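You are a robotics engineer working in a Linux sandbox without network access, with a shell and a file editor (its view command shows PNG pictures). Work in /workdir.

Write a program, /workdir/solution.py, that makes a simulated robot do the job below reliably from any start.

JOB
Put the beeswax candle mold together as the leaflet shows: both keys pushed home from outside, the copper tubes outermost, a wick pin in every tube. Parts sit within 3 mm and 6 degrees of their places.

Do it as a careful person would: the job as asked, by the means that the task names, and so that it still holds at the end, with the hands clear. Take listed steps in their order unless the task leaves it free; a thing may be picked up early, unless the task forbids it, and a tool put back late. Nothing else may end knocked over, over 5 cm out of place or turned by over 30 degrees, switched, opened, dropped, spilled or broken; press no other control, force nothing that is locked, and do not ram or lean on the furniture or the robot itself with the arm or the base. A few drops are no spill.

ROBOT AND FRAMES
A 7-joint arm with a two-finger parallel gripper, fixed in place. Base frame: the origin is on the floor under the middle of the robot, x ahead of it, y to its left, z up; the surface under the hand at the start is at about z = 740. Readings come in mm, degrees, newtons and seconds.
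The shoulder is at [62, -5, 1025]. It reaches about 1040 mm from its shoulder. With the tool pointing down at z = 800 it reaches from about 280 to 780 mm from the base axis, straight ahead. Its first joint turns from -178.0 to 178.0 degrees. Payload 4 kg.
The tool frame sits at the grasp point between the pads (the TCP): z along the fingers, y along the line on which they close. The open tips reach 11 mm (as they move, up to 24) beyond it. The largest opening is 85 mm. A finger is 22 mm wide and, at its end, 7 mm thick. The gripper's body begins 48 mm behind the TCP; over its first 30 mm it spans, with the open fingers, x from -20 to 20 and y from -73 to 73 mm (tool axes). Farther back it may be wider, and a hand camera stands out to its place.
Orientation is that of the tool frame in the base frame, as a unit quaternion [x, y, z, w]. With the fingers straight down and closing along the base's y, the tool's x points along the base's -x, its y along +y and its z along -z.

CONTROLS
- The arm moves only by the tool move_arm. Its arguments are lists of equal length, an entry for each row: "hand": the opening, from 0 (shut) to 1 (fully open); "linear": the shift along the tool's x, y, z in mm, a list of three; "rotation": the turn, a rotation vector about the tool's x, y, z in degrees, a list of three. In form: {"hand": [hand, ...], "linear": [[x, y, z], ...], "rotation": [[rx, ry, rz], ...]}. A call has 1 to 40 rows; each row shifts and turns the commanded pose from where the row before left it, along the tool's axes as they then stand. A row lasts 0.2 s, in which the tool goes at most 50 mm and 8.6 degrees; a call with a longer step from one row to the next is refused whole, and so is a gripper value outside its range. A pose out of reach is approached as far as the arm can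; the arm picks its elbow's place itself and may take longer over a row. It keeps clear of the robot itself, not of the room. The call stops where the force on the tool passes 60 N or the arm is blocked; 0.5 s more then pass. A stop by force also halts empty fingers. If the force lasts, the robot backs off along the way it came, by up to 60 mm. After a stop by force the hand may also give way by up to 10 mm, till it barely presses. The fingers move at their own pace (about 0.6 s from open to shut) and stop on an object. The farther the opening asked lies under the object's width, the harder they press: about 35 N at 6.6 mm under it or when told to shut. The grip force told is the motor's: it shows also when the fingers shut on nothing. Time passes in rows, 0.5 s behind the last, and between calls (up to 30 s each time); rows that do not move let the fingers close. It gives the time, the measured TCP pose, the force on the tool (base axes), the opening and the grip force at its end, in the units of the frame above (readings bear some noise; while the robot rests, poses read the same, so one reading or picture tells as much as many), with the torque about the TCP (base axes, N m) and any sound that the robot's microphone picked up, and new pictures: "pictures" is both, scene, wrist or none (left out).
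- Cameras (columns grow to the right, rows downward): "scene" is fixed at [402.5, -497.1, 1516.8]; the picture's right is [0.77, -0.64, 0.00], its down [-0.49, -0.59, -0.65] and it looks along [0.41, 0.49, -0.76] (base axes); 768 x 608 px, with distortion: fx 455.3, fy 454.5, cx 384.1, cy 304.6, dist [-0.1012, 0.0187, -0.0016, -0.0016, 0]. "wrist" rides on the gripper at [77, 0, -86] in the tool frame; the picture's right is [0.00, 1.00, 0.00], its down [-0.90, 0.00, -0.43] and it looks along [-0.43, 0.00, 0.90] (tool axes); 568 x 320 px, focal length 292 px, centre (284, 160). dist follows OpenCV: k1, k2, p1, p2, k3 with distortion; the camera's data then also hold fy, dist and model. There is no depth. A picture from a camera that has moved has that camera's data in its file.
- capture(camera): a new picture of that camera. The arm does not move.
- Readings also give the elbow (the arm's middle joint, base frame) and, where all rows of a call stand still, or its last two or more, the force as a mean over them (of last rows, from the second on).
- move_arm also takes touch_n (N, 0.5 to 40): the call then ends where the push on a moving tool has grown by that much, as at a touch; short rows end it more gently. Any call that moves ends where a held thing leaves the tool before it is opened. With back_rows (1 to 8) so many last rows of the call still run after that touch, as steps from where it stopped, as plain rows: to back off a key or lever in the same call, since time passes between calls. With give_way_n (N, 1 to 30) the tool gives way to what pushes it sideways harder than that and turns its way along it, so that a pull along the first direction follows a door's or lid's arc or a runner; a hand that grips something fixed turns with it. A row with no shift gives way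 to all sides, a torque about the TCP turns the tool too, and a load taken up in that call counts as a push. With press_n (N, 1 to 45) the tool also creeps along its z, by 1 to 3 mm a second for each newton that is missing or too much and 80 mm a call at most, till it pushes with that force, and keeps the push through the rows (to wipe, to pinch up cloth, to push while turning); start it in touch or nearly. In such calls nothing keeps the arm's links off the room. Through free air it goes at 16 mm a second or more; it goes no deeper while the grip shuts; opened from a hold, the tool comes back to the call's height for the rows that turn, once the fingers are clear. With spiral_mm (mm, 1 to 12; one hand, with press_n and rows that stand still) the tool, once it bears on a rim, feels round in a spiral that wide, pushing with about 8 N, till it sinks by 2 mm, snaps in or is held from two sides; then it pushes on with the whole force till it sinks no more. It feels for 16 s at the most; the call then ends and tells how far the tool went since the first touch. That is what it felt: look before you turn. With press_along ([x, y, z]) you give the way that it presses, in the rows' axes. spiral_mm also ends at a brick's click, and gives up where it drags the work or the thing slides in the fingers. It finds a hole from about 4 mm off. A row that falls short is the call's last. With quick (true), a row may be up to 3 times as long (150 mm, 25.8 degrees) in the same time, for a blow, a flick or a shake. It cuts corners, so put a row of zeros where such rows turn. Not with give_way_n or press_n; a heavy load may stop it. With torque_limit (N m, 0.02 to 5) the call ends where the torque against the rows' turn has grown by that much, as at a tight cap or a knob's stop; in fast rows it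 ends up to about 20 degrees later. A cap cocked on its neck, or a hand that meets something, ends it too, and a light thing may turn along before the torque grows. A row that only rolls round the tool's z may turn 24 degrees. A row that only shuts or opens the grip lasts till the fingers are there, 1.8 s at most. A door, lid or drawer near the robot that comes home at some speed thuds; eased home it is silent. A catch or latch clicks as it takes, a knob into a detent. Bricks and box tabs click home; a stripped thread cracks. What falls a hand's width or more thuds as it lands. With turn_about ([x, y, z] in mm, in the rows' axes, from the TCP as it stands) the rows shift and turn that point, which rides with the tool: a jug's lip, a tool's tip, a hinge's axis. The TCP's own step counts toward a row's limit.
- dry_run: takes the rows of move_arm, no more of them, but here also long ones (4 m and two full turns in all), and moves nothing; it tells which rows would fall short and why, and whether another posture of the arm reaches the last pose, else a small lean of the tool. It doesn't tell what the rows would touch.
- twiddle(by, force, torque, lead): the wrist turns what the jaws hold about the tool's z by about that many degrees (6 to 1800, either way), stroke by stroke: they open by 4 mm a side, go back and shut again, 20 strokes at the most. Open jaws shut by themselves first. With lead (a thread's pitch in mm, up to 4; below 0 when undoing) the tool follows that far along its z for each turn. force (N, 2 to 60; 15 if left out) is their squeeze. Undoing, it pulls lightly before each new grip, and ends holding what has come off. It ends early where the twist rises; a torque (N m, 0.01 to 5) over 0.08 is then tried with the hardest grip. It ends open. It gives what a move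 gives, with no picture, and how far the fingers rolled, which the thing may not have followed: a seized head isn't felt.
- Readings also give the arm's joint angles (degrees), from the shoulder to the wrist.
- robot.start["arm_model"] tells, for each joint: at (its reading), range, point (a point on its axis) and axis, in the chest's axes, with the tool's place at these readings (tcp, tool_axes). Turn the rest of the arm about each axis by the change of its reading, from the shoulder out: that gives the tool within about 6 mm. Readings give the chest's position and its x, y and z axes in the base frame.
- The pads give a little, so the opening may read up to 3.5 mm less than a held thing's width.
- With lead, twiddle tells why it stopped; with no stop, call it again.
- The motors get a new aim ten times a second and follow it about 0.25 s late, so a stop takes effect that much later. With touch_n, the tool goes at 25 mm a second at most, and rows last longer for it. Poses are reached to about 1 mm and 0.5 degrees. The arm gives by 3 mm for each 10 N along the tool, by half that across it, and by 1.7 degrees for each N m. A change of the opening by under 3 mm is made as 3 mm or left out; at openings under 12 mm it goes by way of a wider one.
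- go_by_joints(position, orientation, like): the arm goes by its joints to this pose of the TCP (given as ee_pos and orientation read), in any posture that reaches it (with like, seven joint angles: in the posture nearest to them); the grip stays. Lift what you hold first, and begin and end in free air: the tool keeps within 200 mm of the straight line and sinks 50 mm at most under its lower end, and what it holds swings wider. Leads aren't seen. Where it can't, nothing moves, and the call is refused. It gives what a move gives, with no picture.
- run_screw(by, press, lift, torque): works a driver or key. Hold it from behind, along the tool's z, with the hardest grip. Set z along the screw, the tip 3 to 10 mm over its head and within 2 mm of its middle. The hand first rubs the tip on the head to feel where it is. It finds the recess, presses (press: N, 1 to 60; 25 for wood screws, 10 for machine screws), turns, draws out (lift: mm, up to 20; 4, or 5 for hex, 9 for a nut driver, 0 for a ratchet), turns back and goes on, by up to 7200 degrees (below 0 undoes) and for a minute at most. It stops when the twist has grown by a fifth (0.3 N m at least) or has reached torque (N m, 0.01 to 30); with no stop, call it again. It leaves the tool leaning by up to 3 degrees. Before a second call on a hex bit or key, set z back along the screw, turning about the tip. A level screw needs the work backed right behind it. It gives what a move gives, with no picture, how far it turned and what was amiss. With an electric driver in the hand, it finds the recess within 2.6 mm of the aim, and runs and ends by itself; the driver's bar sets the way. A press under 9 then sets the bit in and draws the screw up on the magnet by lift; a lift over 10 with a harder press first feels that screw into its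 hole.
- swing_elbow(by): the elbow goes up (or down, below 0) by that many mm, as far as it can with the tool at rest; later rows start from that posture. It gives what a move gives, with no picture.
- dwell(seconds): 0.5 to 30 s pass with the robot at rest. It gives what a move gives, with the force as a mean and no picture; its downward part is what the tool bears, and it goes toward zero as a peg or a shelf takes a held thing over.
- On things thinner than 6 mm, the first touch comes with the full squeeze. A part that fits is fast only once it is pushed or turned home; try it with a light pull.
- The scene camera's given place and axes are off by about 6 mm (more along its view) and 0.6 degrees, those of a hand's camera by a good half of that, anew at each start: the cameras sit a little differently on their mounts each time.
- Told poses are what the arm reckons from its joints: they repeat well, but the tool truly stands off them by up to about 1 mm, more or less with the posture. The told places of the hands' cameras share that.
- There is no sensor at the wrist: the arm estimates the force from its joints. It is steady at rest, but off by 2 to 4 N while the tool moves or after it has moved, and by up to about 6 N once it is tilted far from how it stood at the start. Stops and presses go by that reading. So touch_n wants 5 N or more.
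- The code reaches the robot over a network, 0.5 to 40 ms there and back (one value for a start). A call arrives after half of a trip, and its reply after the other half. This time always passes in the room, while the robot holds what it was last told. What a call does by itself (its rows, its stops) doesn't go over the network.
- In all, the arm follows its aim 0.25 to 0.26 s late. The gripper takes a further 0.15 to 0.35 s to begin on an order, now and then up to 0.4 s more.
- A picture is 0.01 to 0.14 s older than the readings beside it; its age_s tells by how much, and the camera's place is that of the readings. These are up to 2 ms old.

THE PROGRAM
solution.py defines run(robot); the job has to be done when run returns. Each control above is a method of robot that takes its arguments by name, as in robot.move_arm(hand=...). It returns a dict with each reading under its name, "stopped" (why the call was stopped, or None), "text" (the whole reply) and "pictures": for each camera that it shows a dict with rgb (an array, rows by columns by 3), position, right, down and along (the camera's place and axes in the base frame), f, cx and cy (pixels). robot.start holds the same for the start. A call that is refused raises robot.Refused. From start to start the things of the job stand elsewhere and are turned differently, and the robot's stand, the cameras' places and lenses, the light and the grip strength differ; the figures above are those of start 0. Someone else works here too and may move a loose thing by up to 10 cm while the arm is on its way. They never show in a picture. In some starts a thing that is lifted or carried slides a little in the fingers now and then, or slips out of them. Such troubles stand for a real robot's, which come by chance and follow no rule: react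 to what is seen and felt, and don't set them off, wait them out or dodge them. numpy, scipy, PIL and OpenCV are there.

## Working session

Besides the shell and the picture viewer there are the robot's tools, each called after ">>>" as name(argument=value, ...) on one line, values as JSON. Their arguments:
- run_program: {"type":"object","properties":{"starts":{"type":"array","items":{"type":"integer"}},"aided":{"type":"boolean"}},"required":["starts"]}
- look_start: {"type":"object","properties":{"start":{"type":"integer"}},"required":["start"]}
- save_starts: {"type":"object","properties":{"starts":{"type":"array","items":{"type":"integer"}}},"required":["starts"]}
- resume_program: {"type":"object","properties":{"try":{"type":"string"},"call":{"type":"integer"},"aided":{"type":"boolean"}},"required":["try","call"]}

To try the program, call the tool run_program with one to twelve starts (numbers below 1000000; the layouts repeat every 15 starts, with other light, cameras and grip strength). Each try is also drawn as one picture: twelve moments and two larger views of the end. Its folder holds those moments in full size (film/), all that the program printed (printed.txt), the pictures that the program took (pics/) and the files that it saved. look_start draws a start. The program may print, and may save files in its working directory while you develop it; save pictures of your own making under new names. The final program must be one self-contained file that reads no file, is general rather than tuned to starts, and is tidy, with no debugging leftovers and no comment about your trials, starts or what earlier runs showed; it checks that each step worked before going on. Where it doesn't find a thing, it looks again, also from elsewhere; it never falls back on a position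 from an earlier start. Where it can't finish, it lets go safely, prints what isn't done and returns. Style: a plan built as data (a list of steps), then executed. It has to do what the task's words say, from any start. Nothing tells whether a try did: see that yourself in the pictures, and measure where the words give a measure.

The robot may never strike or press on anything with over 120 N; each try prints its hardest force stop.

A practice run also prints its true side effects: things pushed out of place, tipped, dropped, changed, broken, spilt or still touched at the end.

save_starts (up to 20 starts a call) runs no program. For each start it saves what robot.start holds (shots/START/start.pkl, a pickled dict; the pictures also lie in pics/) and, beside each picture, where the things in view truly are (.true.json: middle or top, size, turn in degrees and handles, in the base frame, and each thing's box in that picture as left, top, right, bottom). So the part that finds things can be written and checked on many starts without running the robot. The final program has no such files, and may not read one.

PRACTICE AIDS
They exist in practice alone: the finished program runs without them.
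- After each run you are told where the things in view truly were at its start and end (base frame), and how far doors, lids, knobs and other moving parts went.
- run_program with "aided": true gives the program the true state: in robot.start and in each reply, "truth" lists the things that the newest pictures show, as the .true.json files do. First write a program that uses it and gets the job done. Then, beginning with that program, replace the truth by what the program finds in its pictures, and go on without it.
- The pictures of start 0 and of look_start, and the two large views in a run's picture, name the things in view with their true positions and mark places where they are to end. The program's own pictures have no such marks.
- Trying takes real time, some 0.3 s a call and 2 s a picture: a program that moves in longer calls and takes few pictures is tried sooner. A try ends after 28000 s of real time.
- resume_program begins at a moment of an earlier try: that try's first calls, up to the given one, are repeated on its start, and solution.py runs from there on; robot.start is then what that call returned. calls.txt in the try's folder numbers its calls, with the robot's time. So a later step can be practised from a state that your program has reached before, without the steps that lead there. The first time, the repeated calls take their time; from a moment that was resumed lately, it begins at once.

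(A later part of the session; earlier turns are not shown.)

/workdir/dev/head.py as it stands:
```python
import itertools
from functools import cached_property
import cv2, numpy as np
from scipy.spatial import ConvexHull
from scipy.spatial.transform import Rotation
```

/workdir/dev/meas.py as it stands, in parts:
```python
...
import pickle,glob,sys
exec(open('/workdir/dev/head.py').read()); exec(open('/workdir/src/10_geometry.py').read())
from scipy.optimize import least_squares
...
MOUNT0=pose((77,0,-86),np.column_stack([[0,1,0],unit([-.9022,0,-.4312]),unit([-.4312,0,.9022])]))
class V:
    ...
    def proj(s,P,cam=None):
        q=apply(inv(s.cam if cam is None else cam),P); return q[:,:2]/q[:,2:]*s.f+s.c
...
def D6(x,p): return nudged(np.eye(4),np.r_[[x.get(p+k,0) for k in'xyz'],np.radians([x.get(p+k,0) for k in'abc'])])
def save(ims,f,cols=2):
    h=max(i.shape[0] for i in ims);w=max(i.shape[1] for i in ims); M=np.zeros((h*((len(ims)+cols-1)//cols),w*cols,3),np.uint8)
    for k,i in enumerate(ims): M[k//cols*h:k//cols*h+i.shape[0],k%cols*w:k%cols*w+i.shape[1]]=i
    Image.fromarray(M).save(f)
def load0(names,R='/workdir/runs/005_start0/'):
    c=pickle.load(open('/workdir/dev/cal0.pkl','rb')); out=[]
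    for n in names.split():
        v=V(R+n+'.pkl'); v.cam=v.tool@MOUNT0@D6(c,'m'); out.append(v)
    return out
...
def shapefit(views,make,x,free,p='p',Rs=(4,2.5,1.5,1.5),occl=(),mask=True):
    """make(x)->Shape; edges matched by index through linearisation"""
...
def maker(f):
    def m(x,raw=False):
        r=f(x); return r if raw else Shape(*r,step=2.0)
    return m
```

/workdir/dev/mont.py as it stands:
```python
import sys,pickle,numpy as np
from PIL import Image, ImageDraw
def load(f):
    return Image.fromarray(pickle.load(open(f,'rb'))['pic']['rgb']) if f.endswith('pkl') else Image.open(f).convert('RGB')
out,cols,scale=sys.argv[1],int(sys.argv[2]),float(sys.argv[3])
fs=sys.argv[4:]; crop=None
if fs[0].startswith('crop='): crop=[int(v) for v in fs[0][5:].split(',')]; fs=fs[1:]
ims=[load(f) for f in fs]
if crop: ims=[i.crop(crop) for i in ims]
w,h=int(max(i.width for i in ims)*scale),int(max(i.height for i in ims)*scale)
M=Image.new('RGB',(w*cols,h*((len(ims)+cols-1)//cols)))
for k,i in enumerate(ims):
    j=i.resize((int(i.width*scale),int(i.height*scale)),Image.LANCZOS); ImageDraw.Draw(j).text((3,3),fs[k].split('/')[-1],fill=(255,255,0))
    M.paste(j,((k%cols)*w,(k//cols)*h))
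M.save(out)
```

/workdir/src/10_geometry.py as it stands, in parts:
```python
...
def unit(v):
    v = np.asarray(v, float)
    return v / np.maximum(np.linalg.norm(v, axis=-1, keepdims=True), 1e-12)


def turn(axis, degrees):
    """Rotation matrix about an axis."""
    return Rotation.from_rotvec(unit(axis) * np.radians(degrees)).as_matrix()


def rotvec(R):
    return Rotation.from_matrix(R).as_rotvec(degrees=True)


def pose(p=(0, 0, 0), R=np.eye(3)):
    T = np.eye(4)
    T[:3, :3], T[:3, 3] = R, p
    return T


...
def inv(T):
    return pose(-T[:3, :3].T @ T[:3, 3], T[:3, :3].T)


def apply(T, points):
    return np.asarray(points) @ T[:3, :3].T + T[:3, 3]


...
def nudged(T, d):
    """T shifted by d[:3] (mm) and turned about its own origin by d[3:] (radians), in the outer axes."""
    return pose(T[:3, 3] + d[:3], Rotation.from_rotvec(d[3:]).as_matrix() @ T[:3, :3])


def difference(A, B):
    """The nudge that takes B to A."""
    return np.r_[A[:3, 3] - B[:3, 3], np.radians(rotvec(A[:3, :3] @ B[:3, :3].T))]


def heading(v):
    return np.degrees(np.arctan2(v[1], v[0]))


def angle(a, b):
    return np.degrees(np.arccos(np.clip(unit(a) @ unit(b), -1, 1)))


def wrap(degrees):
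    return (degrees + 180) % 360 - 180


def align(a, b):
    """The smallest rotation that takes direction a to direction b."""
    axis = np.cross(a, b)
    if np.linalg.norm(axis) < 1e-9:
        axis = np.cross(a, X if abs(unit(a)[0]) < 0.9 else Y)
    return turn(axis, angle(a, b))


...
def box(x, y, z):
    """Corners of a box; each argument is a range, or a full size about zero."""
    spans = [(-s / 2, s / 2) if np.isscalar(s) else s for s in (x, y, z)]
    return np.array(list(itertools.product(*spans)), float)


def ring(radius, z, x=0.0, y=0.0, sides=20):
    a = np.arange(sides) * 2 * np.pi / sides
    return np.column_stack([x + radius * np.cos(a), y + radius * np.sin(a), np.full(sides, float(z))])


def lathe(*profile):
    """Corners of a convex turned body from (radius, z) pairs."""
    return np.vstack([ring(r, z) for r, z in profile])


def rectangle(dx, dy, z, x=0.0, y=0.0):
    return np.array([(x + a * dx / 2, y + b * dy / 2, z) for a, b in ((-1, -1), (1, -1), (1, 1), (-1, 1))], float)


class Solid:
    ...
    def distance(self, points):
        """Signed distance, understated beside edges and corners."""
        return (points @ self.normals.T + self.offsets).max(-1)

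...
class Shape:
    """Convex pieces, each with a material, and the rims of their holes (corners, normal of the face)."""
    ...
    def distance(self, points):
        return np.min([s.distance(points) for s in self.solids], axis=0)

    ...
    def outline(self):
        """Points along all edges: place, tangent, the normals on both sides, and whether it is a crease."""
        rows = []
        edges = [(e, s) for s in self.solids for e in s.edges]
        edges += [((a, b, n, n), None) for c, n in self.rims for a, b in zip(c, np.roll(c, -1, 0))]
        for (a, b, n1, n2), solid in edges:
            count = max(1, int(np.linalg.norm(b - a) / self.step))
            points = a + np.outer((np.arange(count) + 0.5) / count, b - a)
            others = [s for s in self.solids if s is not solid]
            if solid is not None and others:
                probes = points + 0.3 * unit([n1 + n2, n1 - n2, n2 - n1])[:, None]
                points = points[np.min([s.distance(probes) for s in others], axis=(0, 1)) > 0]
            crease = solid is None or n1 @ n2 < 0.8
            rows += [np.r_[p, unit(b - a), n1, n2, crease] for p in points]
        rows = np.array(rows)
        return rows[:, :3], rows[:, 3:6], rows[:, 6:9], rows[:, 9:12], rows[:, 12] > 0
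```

View /workdir/v/a.png

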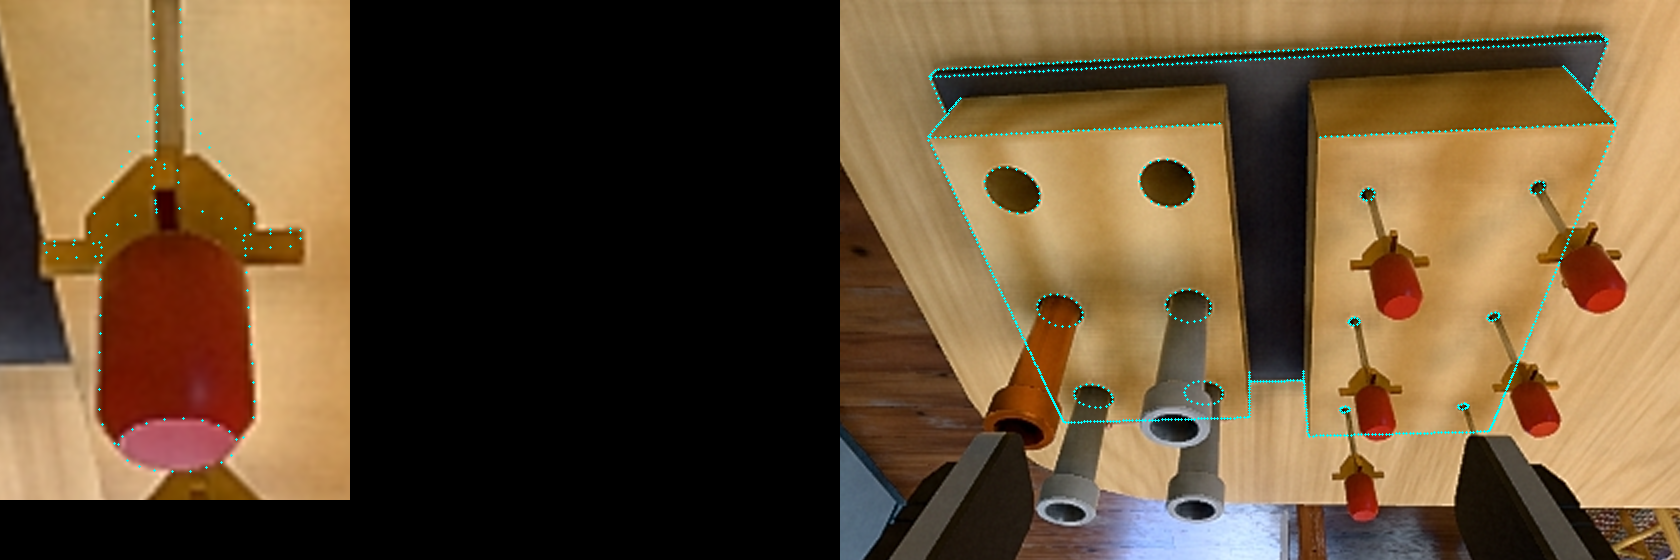

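View /workdir/v/b.png

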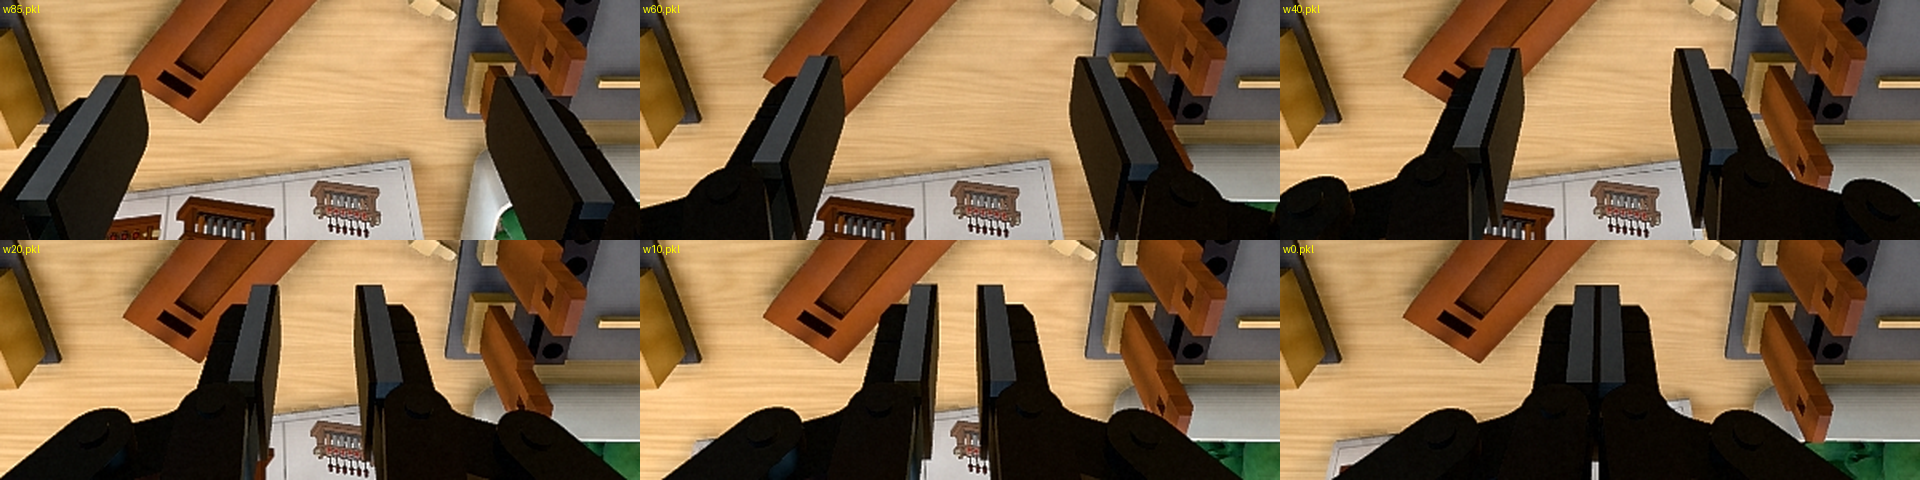

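```bash
cd /workdir; cat > dev/m5.py <<'E'
exec(open('/workdir/dev/meas.py').read())
vs=load0('w85 w60 w40 w20 w10 w0','/workdir/runs/003_start0/')
c=pickle.load(open('/workdir/dev/cal0.pkl','rb'))
for v in vs:
    v.cam=MOUNT0@D6(c,'m'); w=v.width
    pad=maker(lambda x:([('f',box(x['fw'],(x['w']/2,x['w']/2+x['t']),(x['tip']-x['L'],x['tip']))*[1,s,1]) for s in(-1,1)],[]))
    x=dict(px=0,py=0,pz=0,pyaw=0,fw=22,w=max(w,.7),t=7.3,L=38,tip=11+np.sqrt(57.15**2-(w/2-4.9)**2)-43.04)
    print(w,round(x['tip'],1),end=' ')
    x=shapefit([v],pad,x,'py w tip t'.split(),Rs=(3,2,1.5),mask=False)
# rectified onto x=+11 and x=+7
ims=[]
for v,xx in((vs[5],11),(vs[3],11),(vs[2],11)):
    yy,zz=np.meshgrid(np.arange(-10,70,.2),np.arange(30,-40,-.2)); uv=v.proj(np.c_[np.full(yy.size,xx),yy.ravel(),zz.ravel()]).astype(np.float32).reshape(*yy.shape,2)
    im=cv2.remap((255*(v.rgb/255.)**.5).astype(np.uint8),uv[...,0],uv[...,1],cv2.INTER_CUBIC)
    for k in range(0,400,50): im[:,k]=(0,255,255)
    for k in range(0,350,50): im[k]=(0,255,255)
    ims.append(im)
save(ims,'v/a.png',3)
E
python3 dev/m5.py
```

```text
85.3 10.9 {'py': -0.19, 'w': 85.86, 'tip': 11.51, 't': 6.59} med 0.131 147
60.1 19.3 {'py': -0.13, 'w': 60.6, 'tip': 19.72, 't': 6.57} med 0.106 162
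39.9 23.1 {'py': -0.11, 'w': 40.5, 'tip': 23.27, 't': 6.57} med 0.101 169
19.9 24.9 {'py': -0.1, 'w': 20.42, 'tip': 24.92, 't': 6.57} med 0.113 128
10.1 25.1 {'py': -0.09, 'w': 10.42, 'tip': 25.16, 't': 6.52} med 0.106 112
0.0 24.9 {'py': -0.14, 'w': 2.13, 'tip': 24.75, 't': 7.18} med 0.219 65
```

View /workdir/v/a.png

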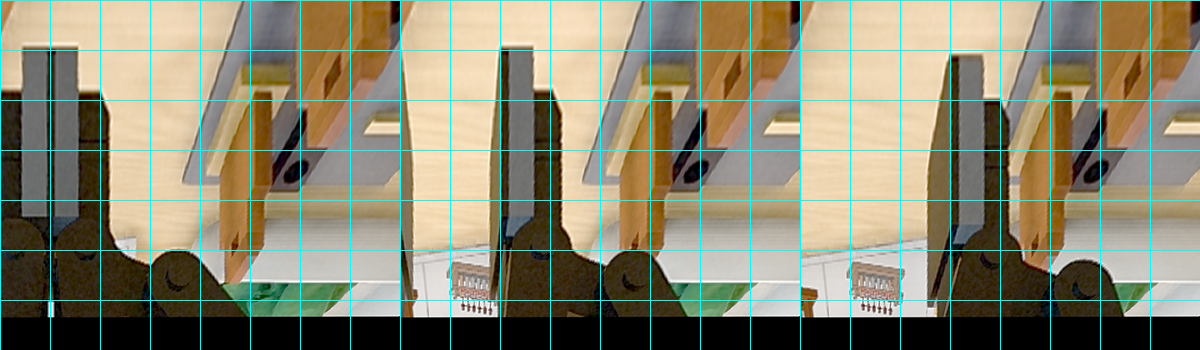

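```bash
cd /workdir; cat > dev/m6.py <<'E'
exec(open('/workdir/dev/meas.py').read())
vs=load0('w85 w60 w40 w20 w10 w0','/workdir/runs/003_start0/')
c=pickle.load(open('/workdir/dev/cal0.pkl','rb'))
ims=[]
for v,s in((vs[0],1),(vs[0],-1),(vs[1],1),(vs[2],1)):
    v.cam=MOUNT0@D6(c,'m')
    xx,zz=np.meshgrid(np.arange(-20,20,.125),np.arange(30,-30,-.125)); uv=v.proj(np.c_[xx.ravel(),np.full(xx.size,s*v.width/2),zz.ravel()]).astype(np.float32).reshape(*xx.shape,2)
    im=cv2.remap((255*(v.rgb/255.)**.5).astype(np.uint8),uv[...,0],uv[...,1],cv2.INTER_CUBIC)
    for k in range(0,320,80): im[:,k]=(0,255,255)
    for k in range(0,480,80): im[k]=(0,255,255)
    ims.append(im)
save(ims,'v/a.png',4)
E
python3 dev/m6.py
```

```text
(no output)
```

View /workdir/v/a.png

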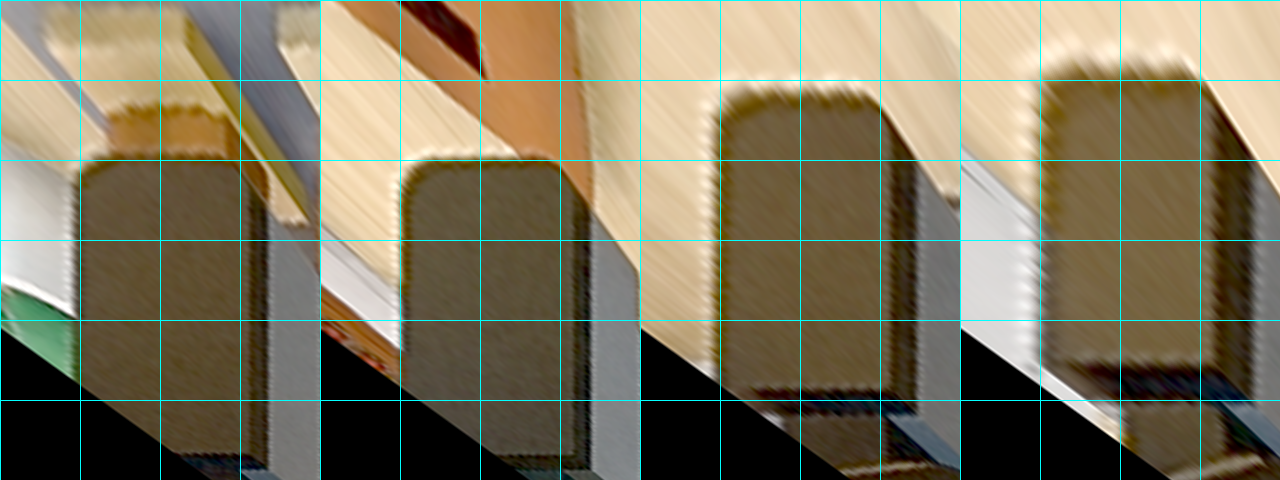

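```bash
cd /workdir
cat > src/00_head.py <<'E'
"""Puts the candle mold together: strip, ends, top, keys, tubes, wick pins.

The hand camera finds the parts by fitting their known shapes to its pictures. Each step of PLAN looks at
its part, picks a grasp that suits both the part and its place, measures the part in the fingers, sets it
in under a force guard and checks the outcome in a new picture. Lengths are in mm, angles in degrees.
"""
import itertools
from dataclasses import dataclass
from functools import cached_property, lru_cache

import cv2
import numpy as np
from scipy.optimize import least_squares
from scipy.spatial import ConvexHull
from scipy.spatial.transform import Rotation

E
python3 - <<'E'
s=open('/workdir/src/10_geometry.py').read()
old=s[s.index("            others = [s for s in self.solids if s is not solid]"):s.index("        rows = np.array(rows)")]
new='''            others = [s for s in self.solids if s is not solid]
            covered = np.zeros(count, int)
            if solid is not None and others:
                probes = points + 0.3 * unit([n1 + n2, n1 - n2, n2 - n1])[:, None]
                covered = (np.min([s.distance(probes) for s in others], axis=0) < 0).sum(0)
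            crease = solid is None or n1 @ n2 < 0.8
            rows += [np.r_[p, unit(b - a), n1, n2, crease] for p in points[covered == 0]]
            for p in points[(covered == 2) & crease]:
                buried = min(s.distance(p + 0.3 * unit(n1 - n2)) for s in others) < 0
                side, floor = (n2, -n1) if buried else (n1, -n2)
                rows.append(np.r_[p, unit(b - a), side, floor, True])
'''
open('/workdir/src/10_geometry.py','w').write(s.replace(old,new))
E
cat > src/20_parts.py <<'E'


# ---------------------------------------------------------------- the things of the job

END_X = 118.0
TUBE_X = (np.arange(6) - 2.5) * 32.0
RACK_HOLES = [(x, y) for x in (-105.0, -40.0) for y in (-70.0, 0.0, 70.0)]
PIN_HOLES = [(x, y) for x in (40.0, 105.0) for y in (-70.0, 0.0, 70.0)]
SOCKETS = [(-5.0, -72.0), (95.0, -72.0)]
TRAY_HEIGHT = 8.0
RACK_HEIGHT = 43.6


def tube_shape(metal):
    return Shape([(metal, lathe((14.2, 54), (14.2, 40))), (metal, lathe((11.1, 40), (9.35, -38), (3.55, -54)))],
                 [(ring(10.1, 54), Z)], step=3.0)


def pin_shape():
    fin = np.vstack([box(17, 2.4, (26, 30.5)), rectangle(6, 2.4, 19)])
    cross = [("brass", c @ turn(Z, a)) for a in (0, 90) for c in (box(26, 2.4, (30.5, 33)), fin)]
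    return Shape([("red", lathe((5.6, 55.5), (7.4, 52.3), (7.4, 33))),
                  ("brass", np.vstack([ring(1.55, z, sides=6) for z in (-55.5, 30.5)]))] + cross, step=2.5)


def end_shape():
    hole = np.array([(0, -5.7, 38.4), (0, 5.7, 38.4), (0, 5.7, 51.1), (0, -5.7, 51.1)])
    return Shape([("wood", box(14, 56, (-51, 25))),
                  ("wood", np.vstack([box(14, 36, (25, 62.5)), rectangle(9, 28, 67)])),
                  ("wood", np.vstack([box(14, 36, (-63, -51)), rectangle(9, 30, -67)]))],
                 [(hole + 7 * s * X, s * X) for s in (-1, 1)], step=3.0)


SHAPES = {
    "base": Shape([("wood", box(290, 90, 24))],
                  [(rectangle(197.8, 31.7, 12), Z)] + [(rectangle(15.2, 37.2, 12, s * END_X), Z) for s in (-1, 1)]),
    "strip": Shape([("rubber", box(196, 30, 20))], [(ring(9.7, 10, x), Z) for x in TUBE_X]),
    "end": end_shape(),
    "top": Shape([("wood", box(290, 56, 14))],
                 [(c, s * Z) for s in (-1, 1) for c in [ring(11.8, 7 * s, x) for x in TUBE_X]
                  + [rectangle(15.4, 37.4, 7 * s, x) for x in (-END_X, END_X)]]),
    "key": Shape([("cream", box((3, 24), 18, (-10, 9.6))),
                  ("cream", np.vstack([box((-18, 3), 10.3, (-10, 1.1)), box((-24, -23), 6, (-8, -1))]))], step=2.0),
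    "pewter": tube_shape("pewter"),
    "copper": tube_shape("copper"),
    "pin": pin_shape(),
    "tray": Shape([("slate", box(299.5, 209.5, (0, TRAY_HEIGHT)))]
                  + [("pine", box(60, 38, (8, 26)) + (x, y, 0)) for x, y in SOCKETS]
                  + [("pine", box(8, 60, (8, 16.5)) + (x, 67, 0)) for x in (-96, 96)], step=6.0),
    "rack": Shape([("slate", box(279.5, 209.5, (0, TRAY_HEIGHT))),
                   ("pine", box((-130, -15), 190, (8, RACK_HEIGHT))), ("pine", box((20, 125), 190, (8, 58)))],
                  [(ring(11.3, RACK_HEIGHT, x, y, 12), Z) for x, y in RACK_HOLES], step=6.0),
}


# ---------------------------------------------------------------- the hand

def tip_reach(width):
    """How far the finger tips stand beyond the TCP at this opening."""
    return np.sqrt(57.15 ** 2 - (width / 2 - 4.9) ** 2) - 32.6


@lru_cache(maxsize=None)
def hand_shape(width):
    """The hand in the tool frame at an opening in whole mm."""
    def link(half, *outline):
        return np.array([(x, y, z) for x in (-half, half) for y, z in outline], float)

    y, z = width / 2, tip_reach(width)
    elbow = 54 + 0.2 * width
    finger = [link(11, (y, z - 38), (y, z - 3), (y + 7, z - 3), (y + 7, z - 38)),
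              link(8, (y, z - 3), (y, z), (y + 7, z), (y + 7, z - 3)),
              link(8, (y + 7, z - 42), (y + 7, z - 6.5), (y + 13.5, z - 6.5), (y + 13.5, z - 42)),
              link(14, (y + 1, z - 38), (y + 15, z - 38), (y + 32, z - 46), (y + 32, z - 58), (y + 1, z - 54)),
              link(14, (y + 19, z - 52), (y + 32, z - 48), (elbow + 2, -64), (elbow, -88), (30, -92)),
              link(20, (y + 1, z - 42), (y + 14, z - 42), (22, -80), (5, -80))]
    body = [box(40, 84, (-80, -52)), lathe((42, -76), (44, -140)), lathe((48, -140), (50, -360)),
            box((66, 106), 40, (-122, -86)), box((40, 100), 96, (-200, -122)), box((-76, -40), 44, (-140, -88))]
    return Shape([("hand", c * (1, s, 1)) for c in finger for s in (-1, 1)] + [("hand", c) for c in body])
E
cat > src/40_arm.py <<'E'


# ---------------------------------------------------------------- the arm

DOWN = np.diag([1.0, -1.0, -1.0])
FULL_WIDTH = 85.0


def pointing(z, yaw):
    """Tool orientation with the fingers along z, leant there from straight down with the tool's x at this yaw."""
    return align(-Z, z) @ turn(Z, yaw) @ DOWN


class Kinematics:
    """Judges tool poses by the arm's posture with its elbow straight up."""

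    def __init__(self, start):
        model = start["arm_model"]
        chest = pose(start["chest position"], np.array(start["chest axes"]).T)
        points = apply(chest, model["point"] + [model["tcp"]])
        self.shoulder = np.r_[points[0, :2], points[1, 2]]
        self.upper, self.fore, self.hand = np.linalg.norm(points[[3, 5, 7]] - points[[1, 3, 5]], axis=1)
        self.limits = np.array(model["range"])[[3, 5, 6], 1]

    def posture(self, T):
        """The wrist's spare reach, and the angles of the elbow, the wrist's bend and the wrist's roll."""
        to_wrist = T[:3, 3] - self.hand * T[:3, 2] - self.shoulder
        far = np.linalg.norm(to_wrist)
        spare = self.upper + self.fore - far
        far = np.clip(far, self.upper - self.fore + 1, self.upper + self.fore - 1)
        along = (far ** 2 + self.upper ** 2 - self.fore ** 2) / (2 * far)
        out = unit(to_wrist)
        elbow = along * out + np.sqrt(self.upper ** 2 - along ** 2) * unit(Z - out[2] * out)
        forearm = far * out - elbow
        hinge = np.cross(T[:3, 2], forearm)
        return spare, angle(elbow, forearm), angle(forearm, T[:3, 2]), heading([hinge @ T[:3, 1], -hinge @ T[:3, 0]])

    def room(self, T):
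        """How far the pose is from the nearest limit, counting a degree as a mm; below zero it is out of reach."""
        spare, *angles = self.posture(T)
        return min(spare - 8, angles[1] - 14, *(self.limits - np.abs(angles) - (6, 6, 14)))

    def yaw(self, T):
        """The tool's yaw, counted so that it runs on smoothly over the wrist's whole roll."""
        level = align(T[:3, 2], -Z) @ T[:3, 0]
        about = heading(T[:3, 3] - self.shoulder) + self.posture(T)[3]
        return about + wrap(heading(level) - about)

    def line(self, A, B, step=40.0):
        """Poses from just after A to B, a row apart, that never roll the wrist through its stop."""
        a, b = self.yaw(A), self.yaw(B)
        turning = abs(b - a) + angle(A[:3, 2], B[:3, 2])
        count = int(max(np.linalg.norm(B[:3, 3] - A[:3, 3]) / step, turning / 7.5)) + 1
        return [pose(A[:3, 3] + u * (B[:3, 3] - A[:3, 3]),
                     pointing((1 - u) * A[:3, 2] + u * B[:3, 2], a + u * (b - a)))
                for u in np.arange(1, count + 1) / count]


class Arm:
    """Moves the tool through poses given in the base frame."""

    def __init__(self, robot):
        self.robot = robot
        self.kinematics = Kinematics(robot.start)
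        self.read(robot.start)
        self.aim = self.tool
        self.opening = min(self.width, FULL_WIDTH)

    def read(self, reply):
        self.reply = reply
        self.tool = pose(reply["ee_pos"], Rotation.from_quat(reply["orientation"]).as_matrix())
        self.width = reply["width"]
        self.force = np.array(reply["contact_force"])

    def follow(self, poses, settle=0, picture=False, **options):
        """One row for each pose, then some at rest. Returns why the arm stopped early, or None."""
        poses = list(poses)
        poses += [poses[-1] if poses else self.aim] * settle
        while poses:
            batch, poses = poses[:40], poses[40:]
            rows = [inv(a) @ b for a, b in zip([self.aim] + batch, batch)]
            self.read(self.robot.move_arm(
                hand=[float(self.opening / FULL_WIDTH)] * len(rows),
                linear=[r[:3, 3].tolist() for r in rows], rotation=[rotvec(r[:3, :3]).tolist() for r in rows],
                pictures="wrist" if picture and not poses else "none", **options))
            error = difference(self.tool, batch[-1])
            if self.reply["stopped"] or np.linalg.norm(error[:3]) > 6:
                self.aim = self.tool
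                return self.reply["stopped"] or "fell short"
            self.aim = nudged(batch[-1], error * (0.5 if settle else 0.0))
        return None

    def move(self, *targets, step=40.0, **options):
        poses = []
        for a, b in zip((self.aim,) + targets, targets):
            poses += self.kinematics.line(a, b, step)
        return self.follow(poses, **options)

    def grip(self, opening):
        self.opening = float(np.clip(opening, 0, FULL_WIDTH))
        self.follow([self.aim])
E
cat > dev/e4.py <<'E'

import pickle,time
def run(robot):
    t0=time.time()
    A=Arm(robot); K=A.kinematics; out=[robot.start]
    A.move(pose(np.r_[A.aim[:2,3],1080],A.aim[:3,:3]))
    M=pose((77,0,-86),np.column_stack([[0,1,0],unit([-.9022,0,-.4312]),unit([-.4312,0,.9022])]))
    for r,az in((430,45),(690,42),(690,17),(430,5),(690,-8),(690,-33),(430,-35)):
        cam=pose(turn(Z,az)@[r,0,1140],turn(Z,az)@np.column_stack([-Y,-X,-Z]))
        T=cam@inv(M)
        s=A.move(T,settle=2,picture=True); out.append(A.reply)
        if robot.start['ee_pos'][0]==473.1: print(s,np.round(K.posture(T)),A.reply['joint angles'],np.round(difference(A.tool,T)*[1,1,1,57,57,57],2))
    pickle.dump(out,open('survey.pkl','wb'))
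    print(round(time.time()-t0))
E
cat src/00_head.py src/10_geometry.py src/20_parts.py src/40_arm.py dev/e4.py > solution.py
```

```text
(no output)
```

>>> run_program(starts=[0])

```text
start 0: the program ran to its end; ended at 21 s after 8 calls; force stops 0; side effects: none; picture: runs/006_start0/film.png
truly, at the start (base frame, mm): mold base middle [589.0, 135.0, 752.0], turned -40.0 degrees; sealing strip middle [625.0, 427.0, 758.0], turned 0.0 degrees; mold end middle [580.0, 363.0, 816.0], turned -90.0 degrees; locking key middle [599.0, 303.0, 750.0], turned -122.0 degrees; mold end middle [680.0, 363.0, 816.0], turned -90.0 degrees; locking key middle [496.0, 417.0, 758.0], turned -77.0 degrees; mold top middle [571.0, 545.0, 759.0], turned -164.0 degrees; copper tube middle [506.0, -198.0, 802.0], turned -87.0 degrees; wick pin middle [648.0, -121.0, 803.0], turned -87.0 degrees; pewter tube middle [472.0, -28.0, 751.0], turned 114.0 degrees; wick pin middle [652.0, -191.0, 803.0], turned -87.0 degrees; pewter tube middle [510.0, -268.0, 802.0], turned -87.0 degrees; wick pin middle [656.0, -261.0, 803.0], turned -87.0 degrees; pewter tube middle [571.0, -194.0, 802.0], turned -87.0 degrees; wick pin middle [712.0, -117.0, 803.0], turned -87.0 degrees; pewter tube middle [575.0, -264.0, 802.0], turned -87.0 degrees
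truly, at the end (base frame, mm): mold base middle [589.0, 135.0, 752.0], turned -40.0 degrees; sealing strip middle [625.0, 427.0, 758.0], turned 0.0 degrees; mold end middle [580.0, 363.0, 816.0], turned -90.0 degrees; locking key middle [599.0, 303.0, 750.0], turned -122.0 degrees; mold end middle [680.0, 363.0, 816.0], turned -90.0 degrees; locking key middle [496.0, 417.0, 758.0], turned -77.0 degrees; mold top middle [571.0, 545.0, 759.0], turned -164.0 degrees; copper tube middle [506.0, -198.0, 802.0], turned -87.0 degrees; wick pin middle [648.0, -121.0, 803.0], turned -87.0 degrees; pewter tube middle [472.0, -28.0, 751.0], turned 114.0 degrees; wick pin middle [652.0, -191.0, 803.0], turned -87.0 degrees; pewter tube middle [510.0, -268.0, 802.0], turned -87.0 degrees; wick pin middle [656.0, -261.0, 803.0], turned -87.0 degrees; pewter tube middle [571.0, -194.0, 802.0], turned -87.0 degrees; wick pin middle [712.0, -117.0, 803.0], turned -87.0 degrees; pewter tube middle [575.0, -264.0, 802.0], turned -87.0 degrees
None [373. 123.  40. -15.] [33.7, -8.2, -18.6, 122.7, 1.1, 39.6, -8.2] [-0.05 -0.35 -0.1  -0.04 -0.13  0.1 ]
None [177.  82.  47.  -6.] [37.8, 26.6, -13.6, 81.5, 11.7, 47.8, -12.6] [-0.3   0.27 -0.2   0.07  0.33  0.09]
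None [189.  85.  46.  -3.] [14.7, 24.0, -6.3, 84.9, 5.3, 45.7, -5.6] [ 0.32 -0.57  0.7   0.04 -0.16  0.11]
None [386. 126.  40.  -2.] [6.3, -11.3, -0.1, 125.5, 1.0, 40.4, -2.1] [-0.7   0.75  0.4  -0.06  0.09 -0.07]
None [191.  86.  45.   1.] [-3.1, 23.3, 9.2, 85.9, -6.9, 45.6, 6.7] [-0.31  0.02 -0.1   0.1  -0.06  0.26]
None [182.  83.  46.   5.] [-26.1, 24.8, 16.6, 84.0, -13.1, 47.3, 13.3] [-0.82  0.66  0.6  -0.05  0.13 -0.25]
None [378. 124.  40.  13.] [-24.3, -10.4, 16.8, 124.9, 0.0, 39.4, 6.5] [ 0.1   0.26 -0.5  -0.07 -0.38  0.03]
13
```

```bash
cd /workdir; python3 dev/mont.py v/a.png 3 1.0 $(ls runs/006_start0/pics/*wrist.png)
```

```text
(no output)
```

View /workdir/v/a.png

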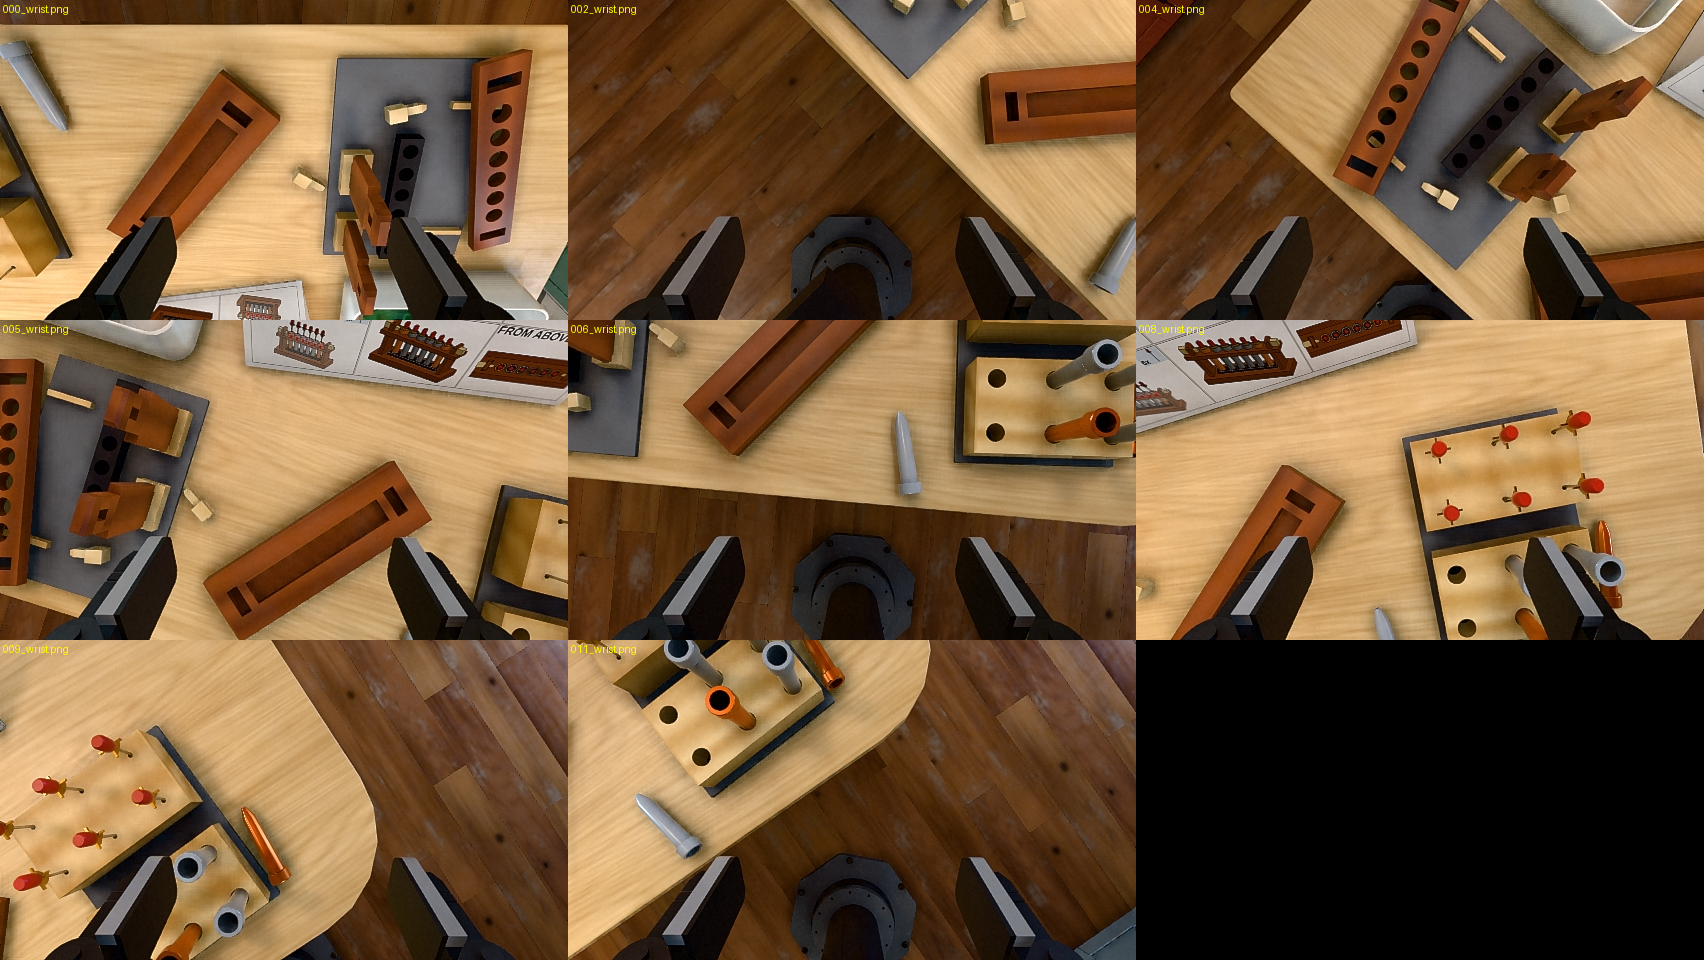

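```bash
cd /workdir
cat > dev/e4.py <<'E'

import pickle,time
def run(robot):
    A=Arm(robot); K=A.kinematics; out=[robot.start]
    A.move(pose(np.r_[A.aim[:2,3],1080],A.aim[:3,:3]))
    M=pose((77,0,-86),np.column_stack([[0,1,0],unit([-.9022,0,-.4312]),unit([-.4312,0,.9022])]))
    for r,az in((530,42),(730,40),(730,14),(510,8),(730,-10),(740,-32),(510,-28)):
        cam=pose(turn(Z,az)@[r,0,1150],turn(Z,az)@np.column_stack([-Y,-X,-Z]))
        s=A.move(cam@inv(M),settle=2,picture=True); out.append(A.reply)
        if s: print(s)
    b=[t for t in robot.start['truth'] if t['name']=='mold base'][0]; c=np.array(b['centre'])+12*Z
    for dy in(-95,0,95):
        R=pointing(-Z,heading(c)+dy); T=pose(c-280*R@M[:3,2]-R@M[:3,3],R)
        s=A.move(T,settle=2,picture=True); out.append(A.reply)
        if s: print(s)
    pickle.dump(out,open('survey.pkl','wb'))
E
cat src/00_head.py src/10_geometry.py src/20_parts.py src/40_arm.py dev/e4.py > solution.py
```

```text
(no output)
```

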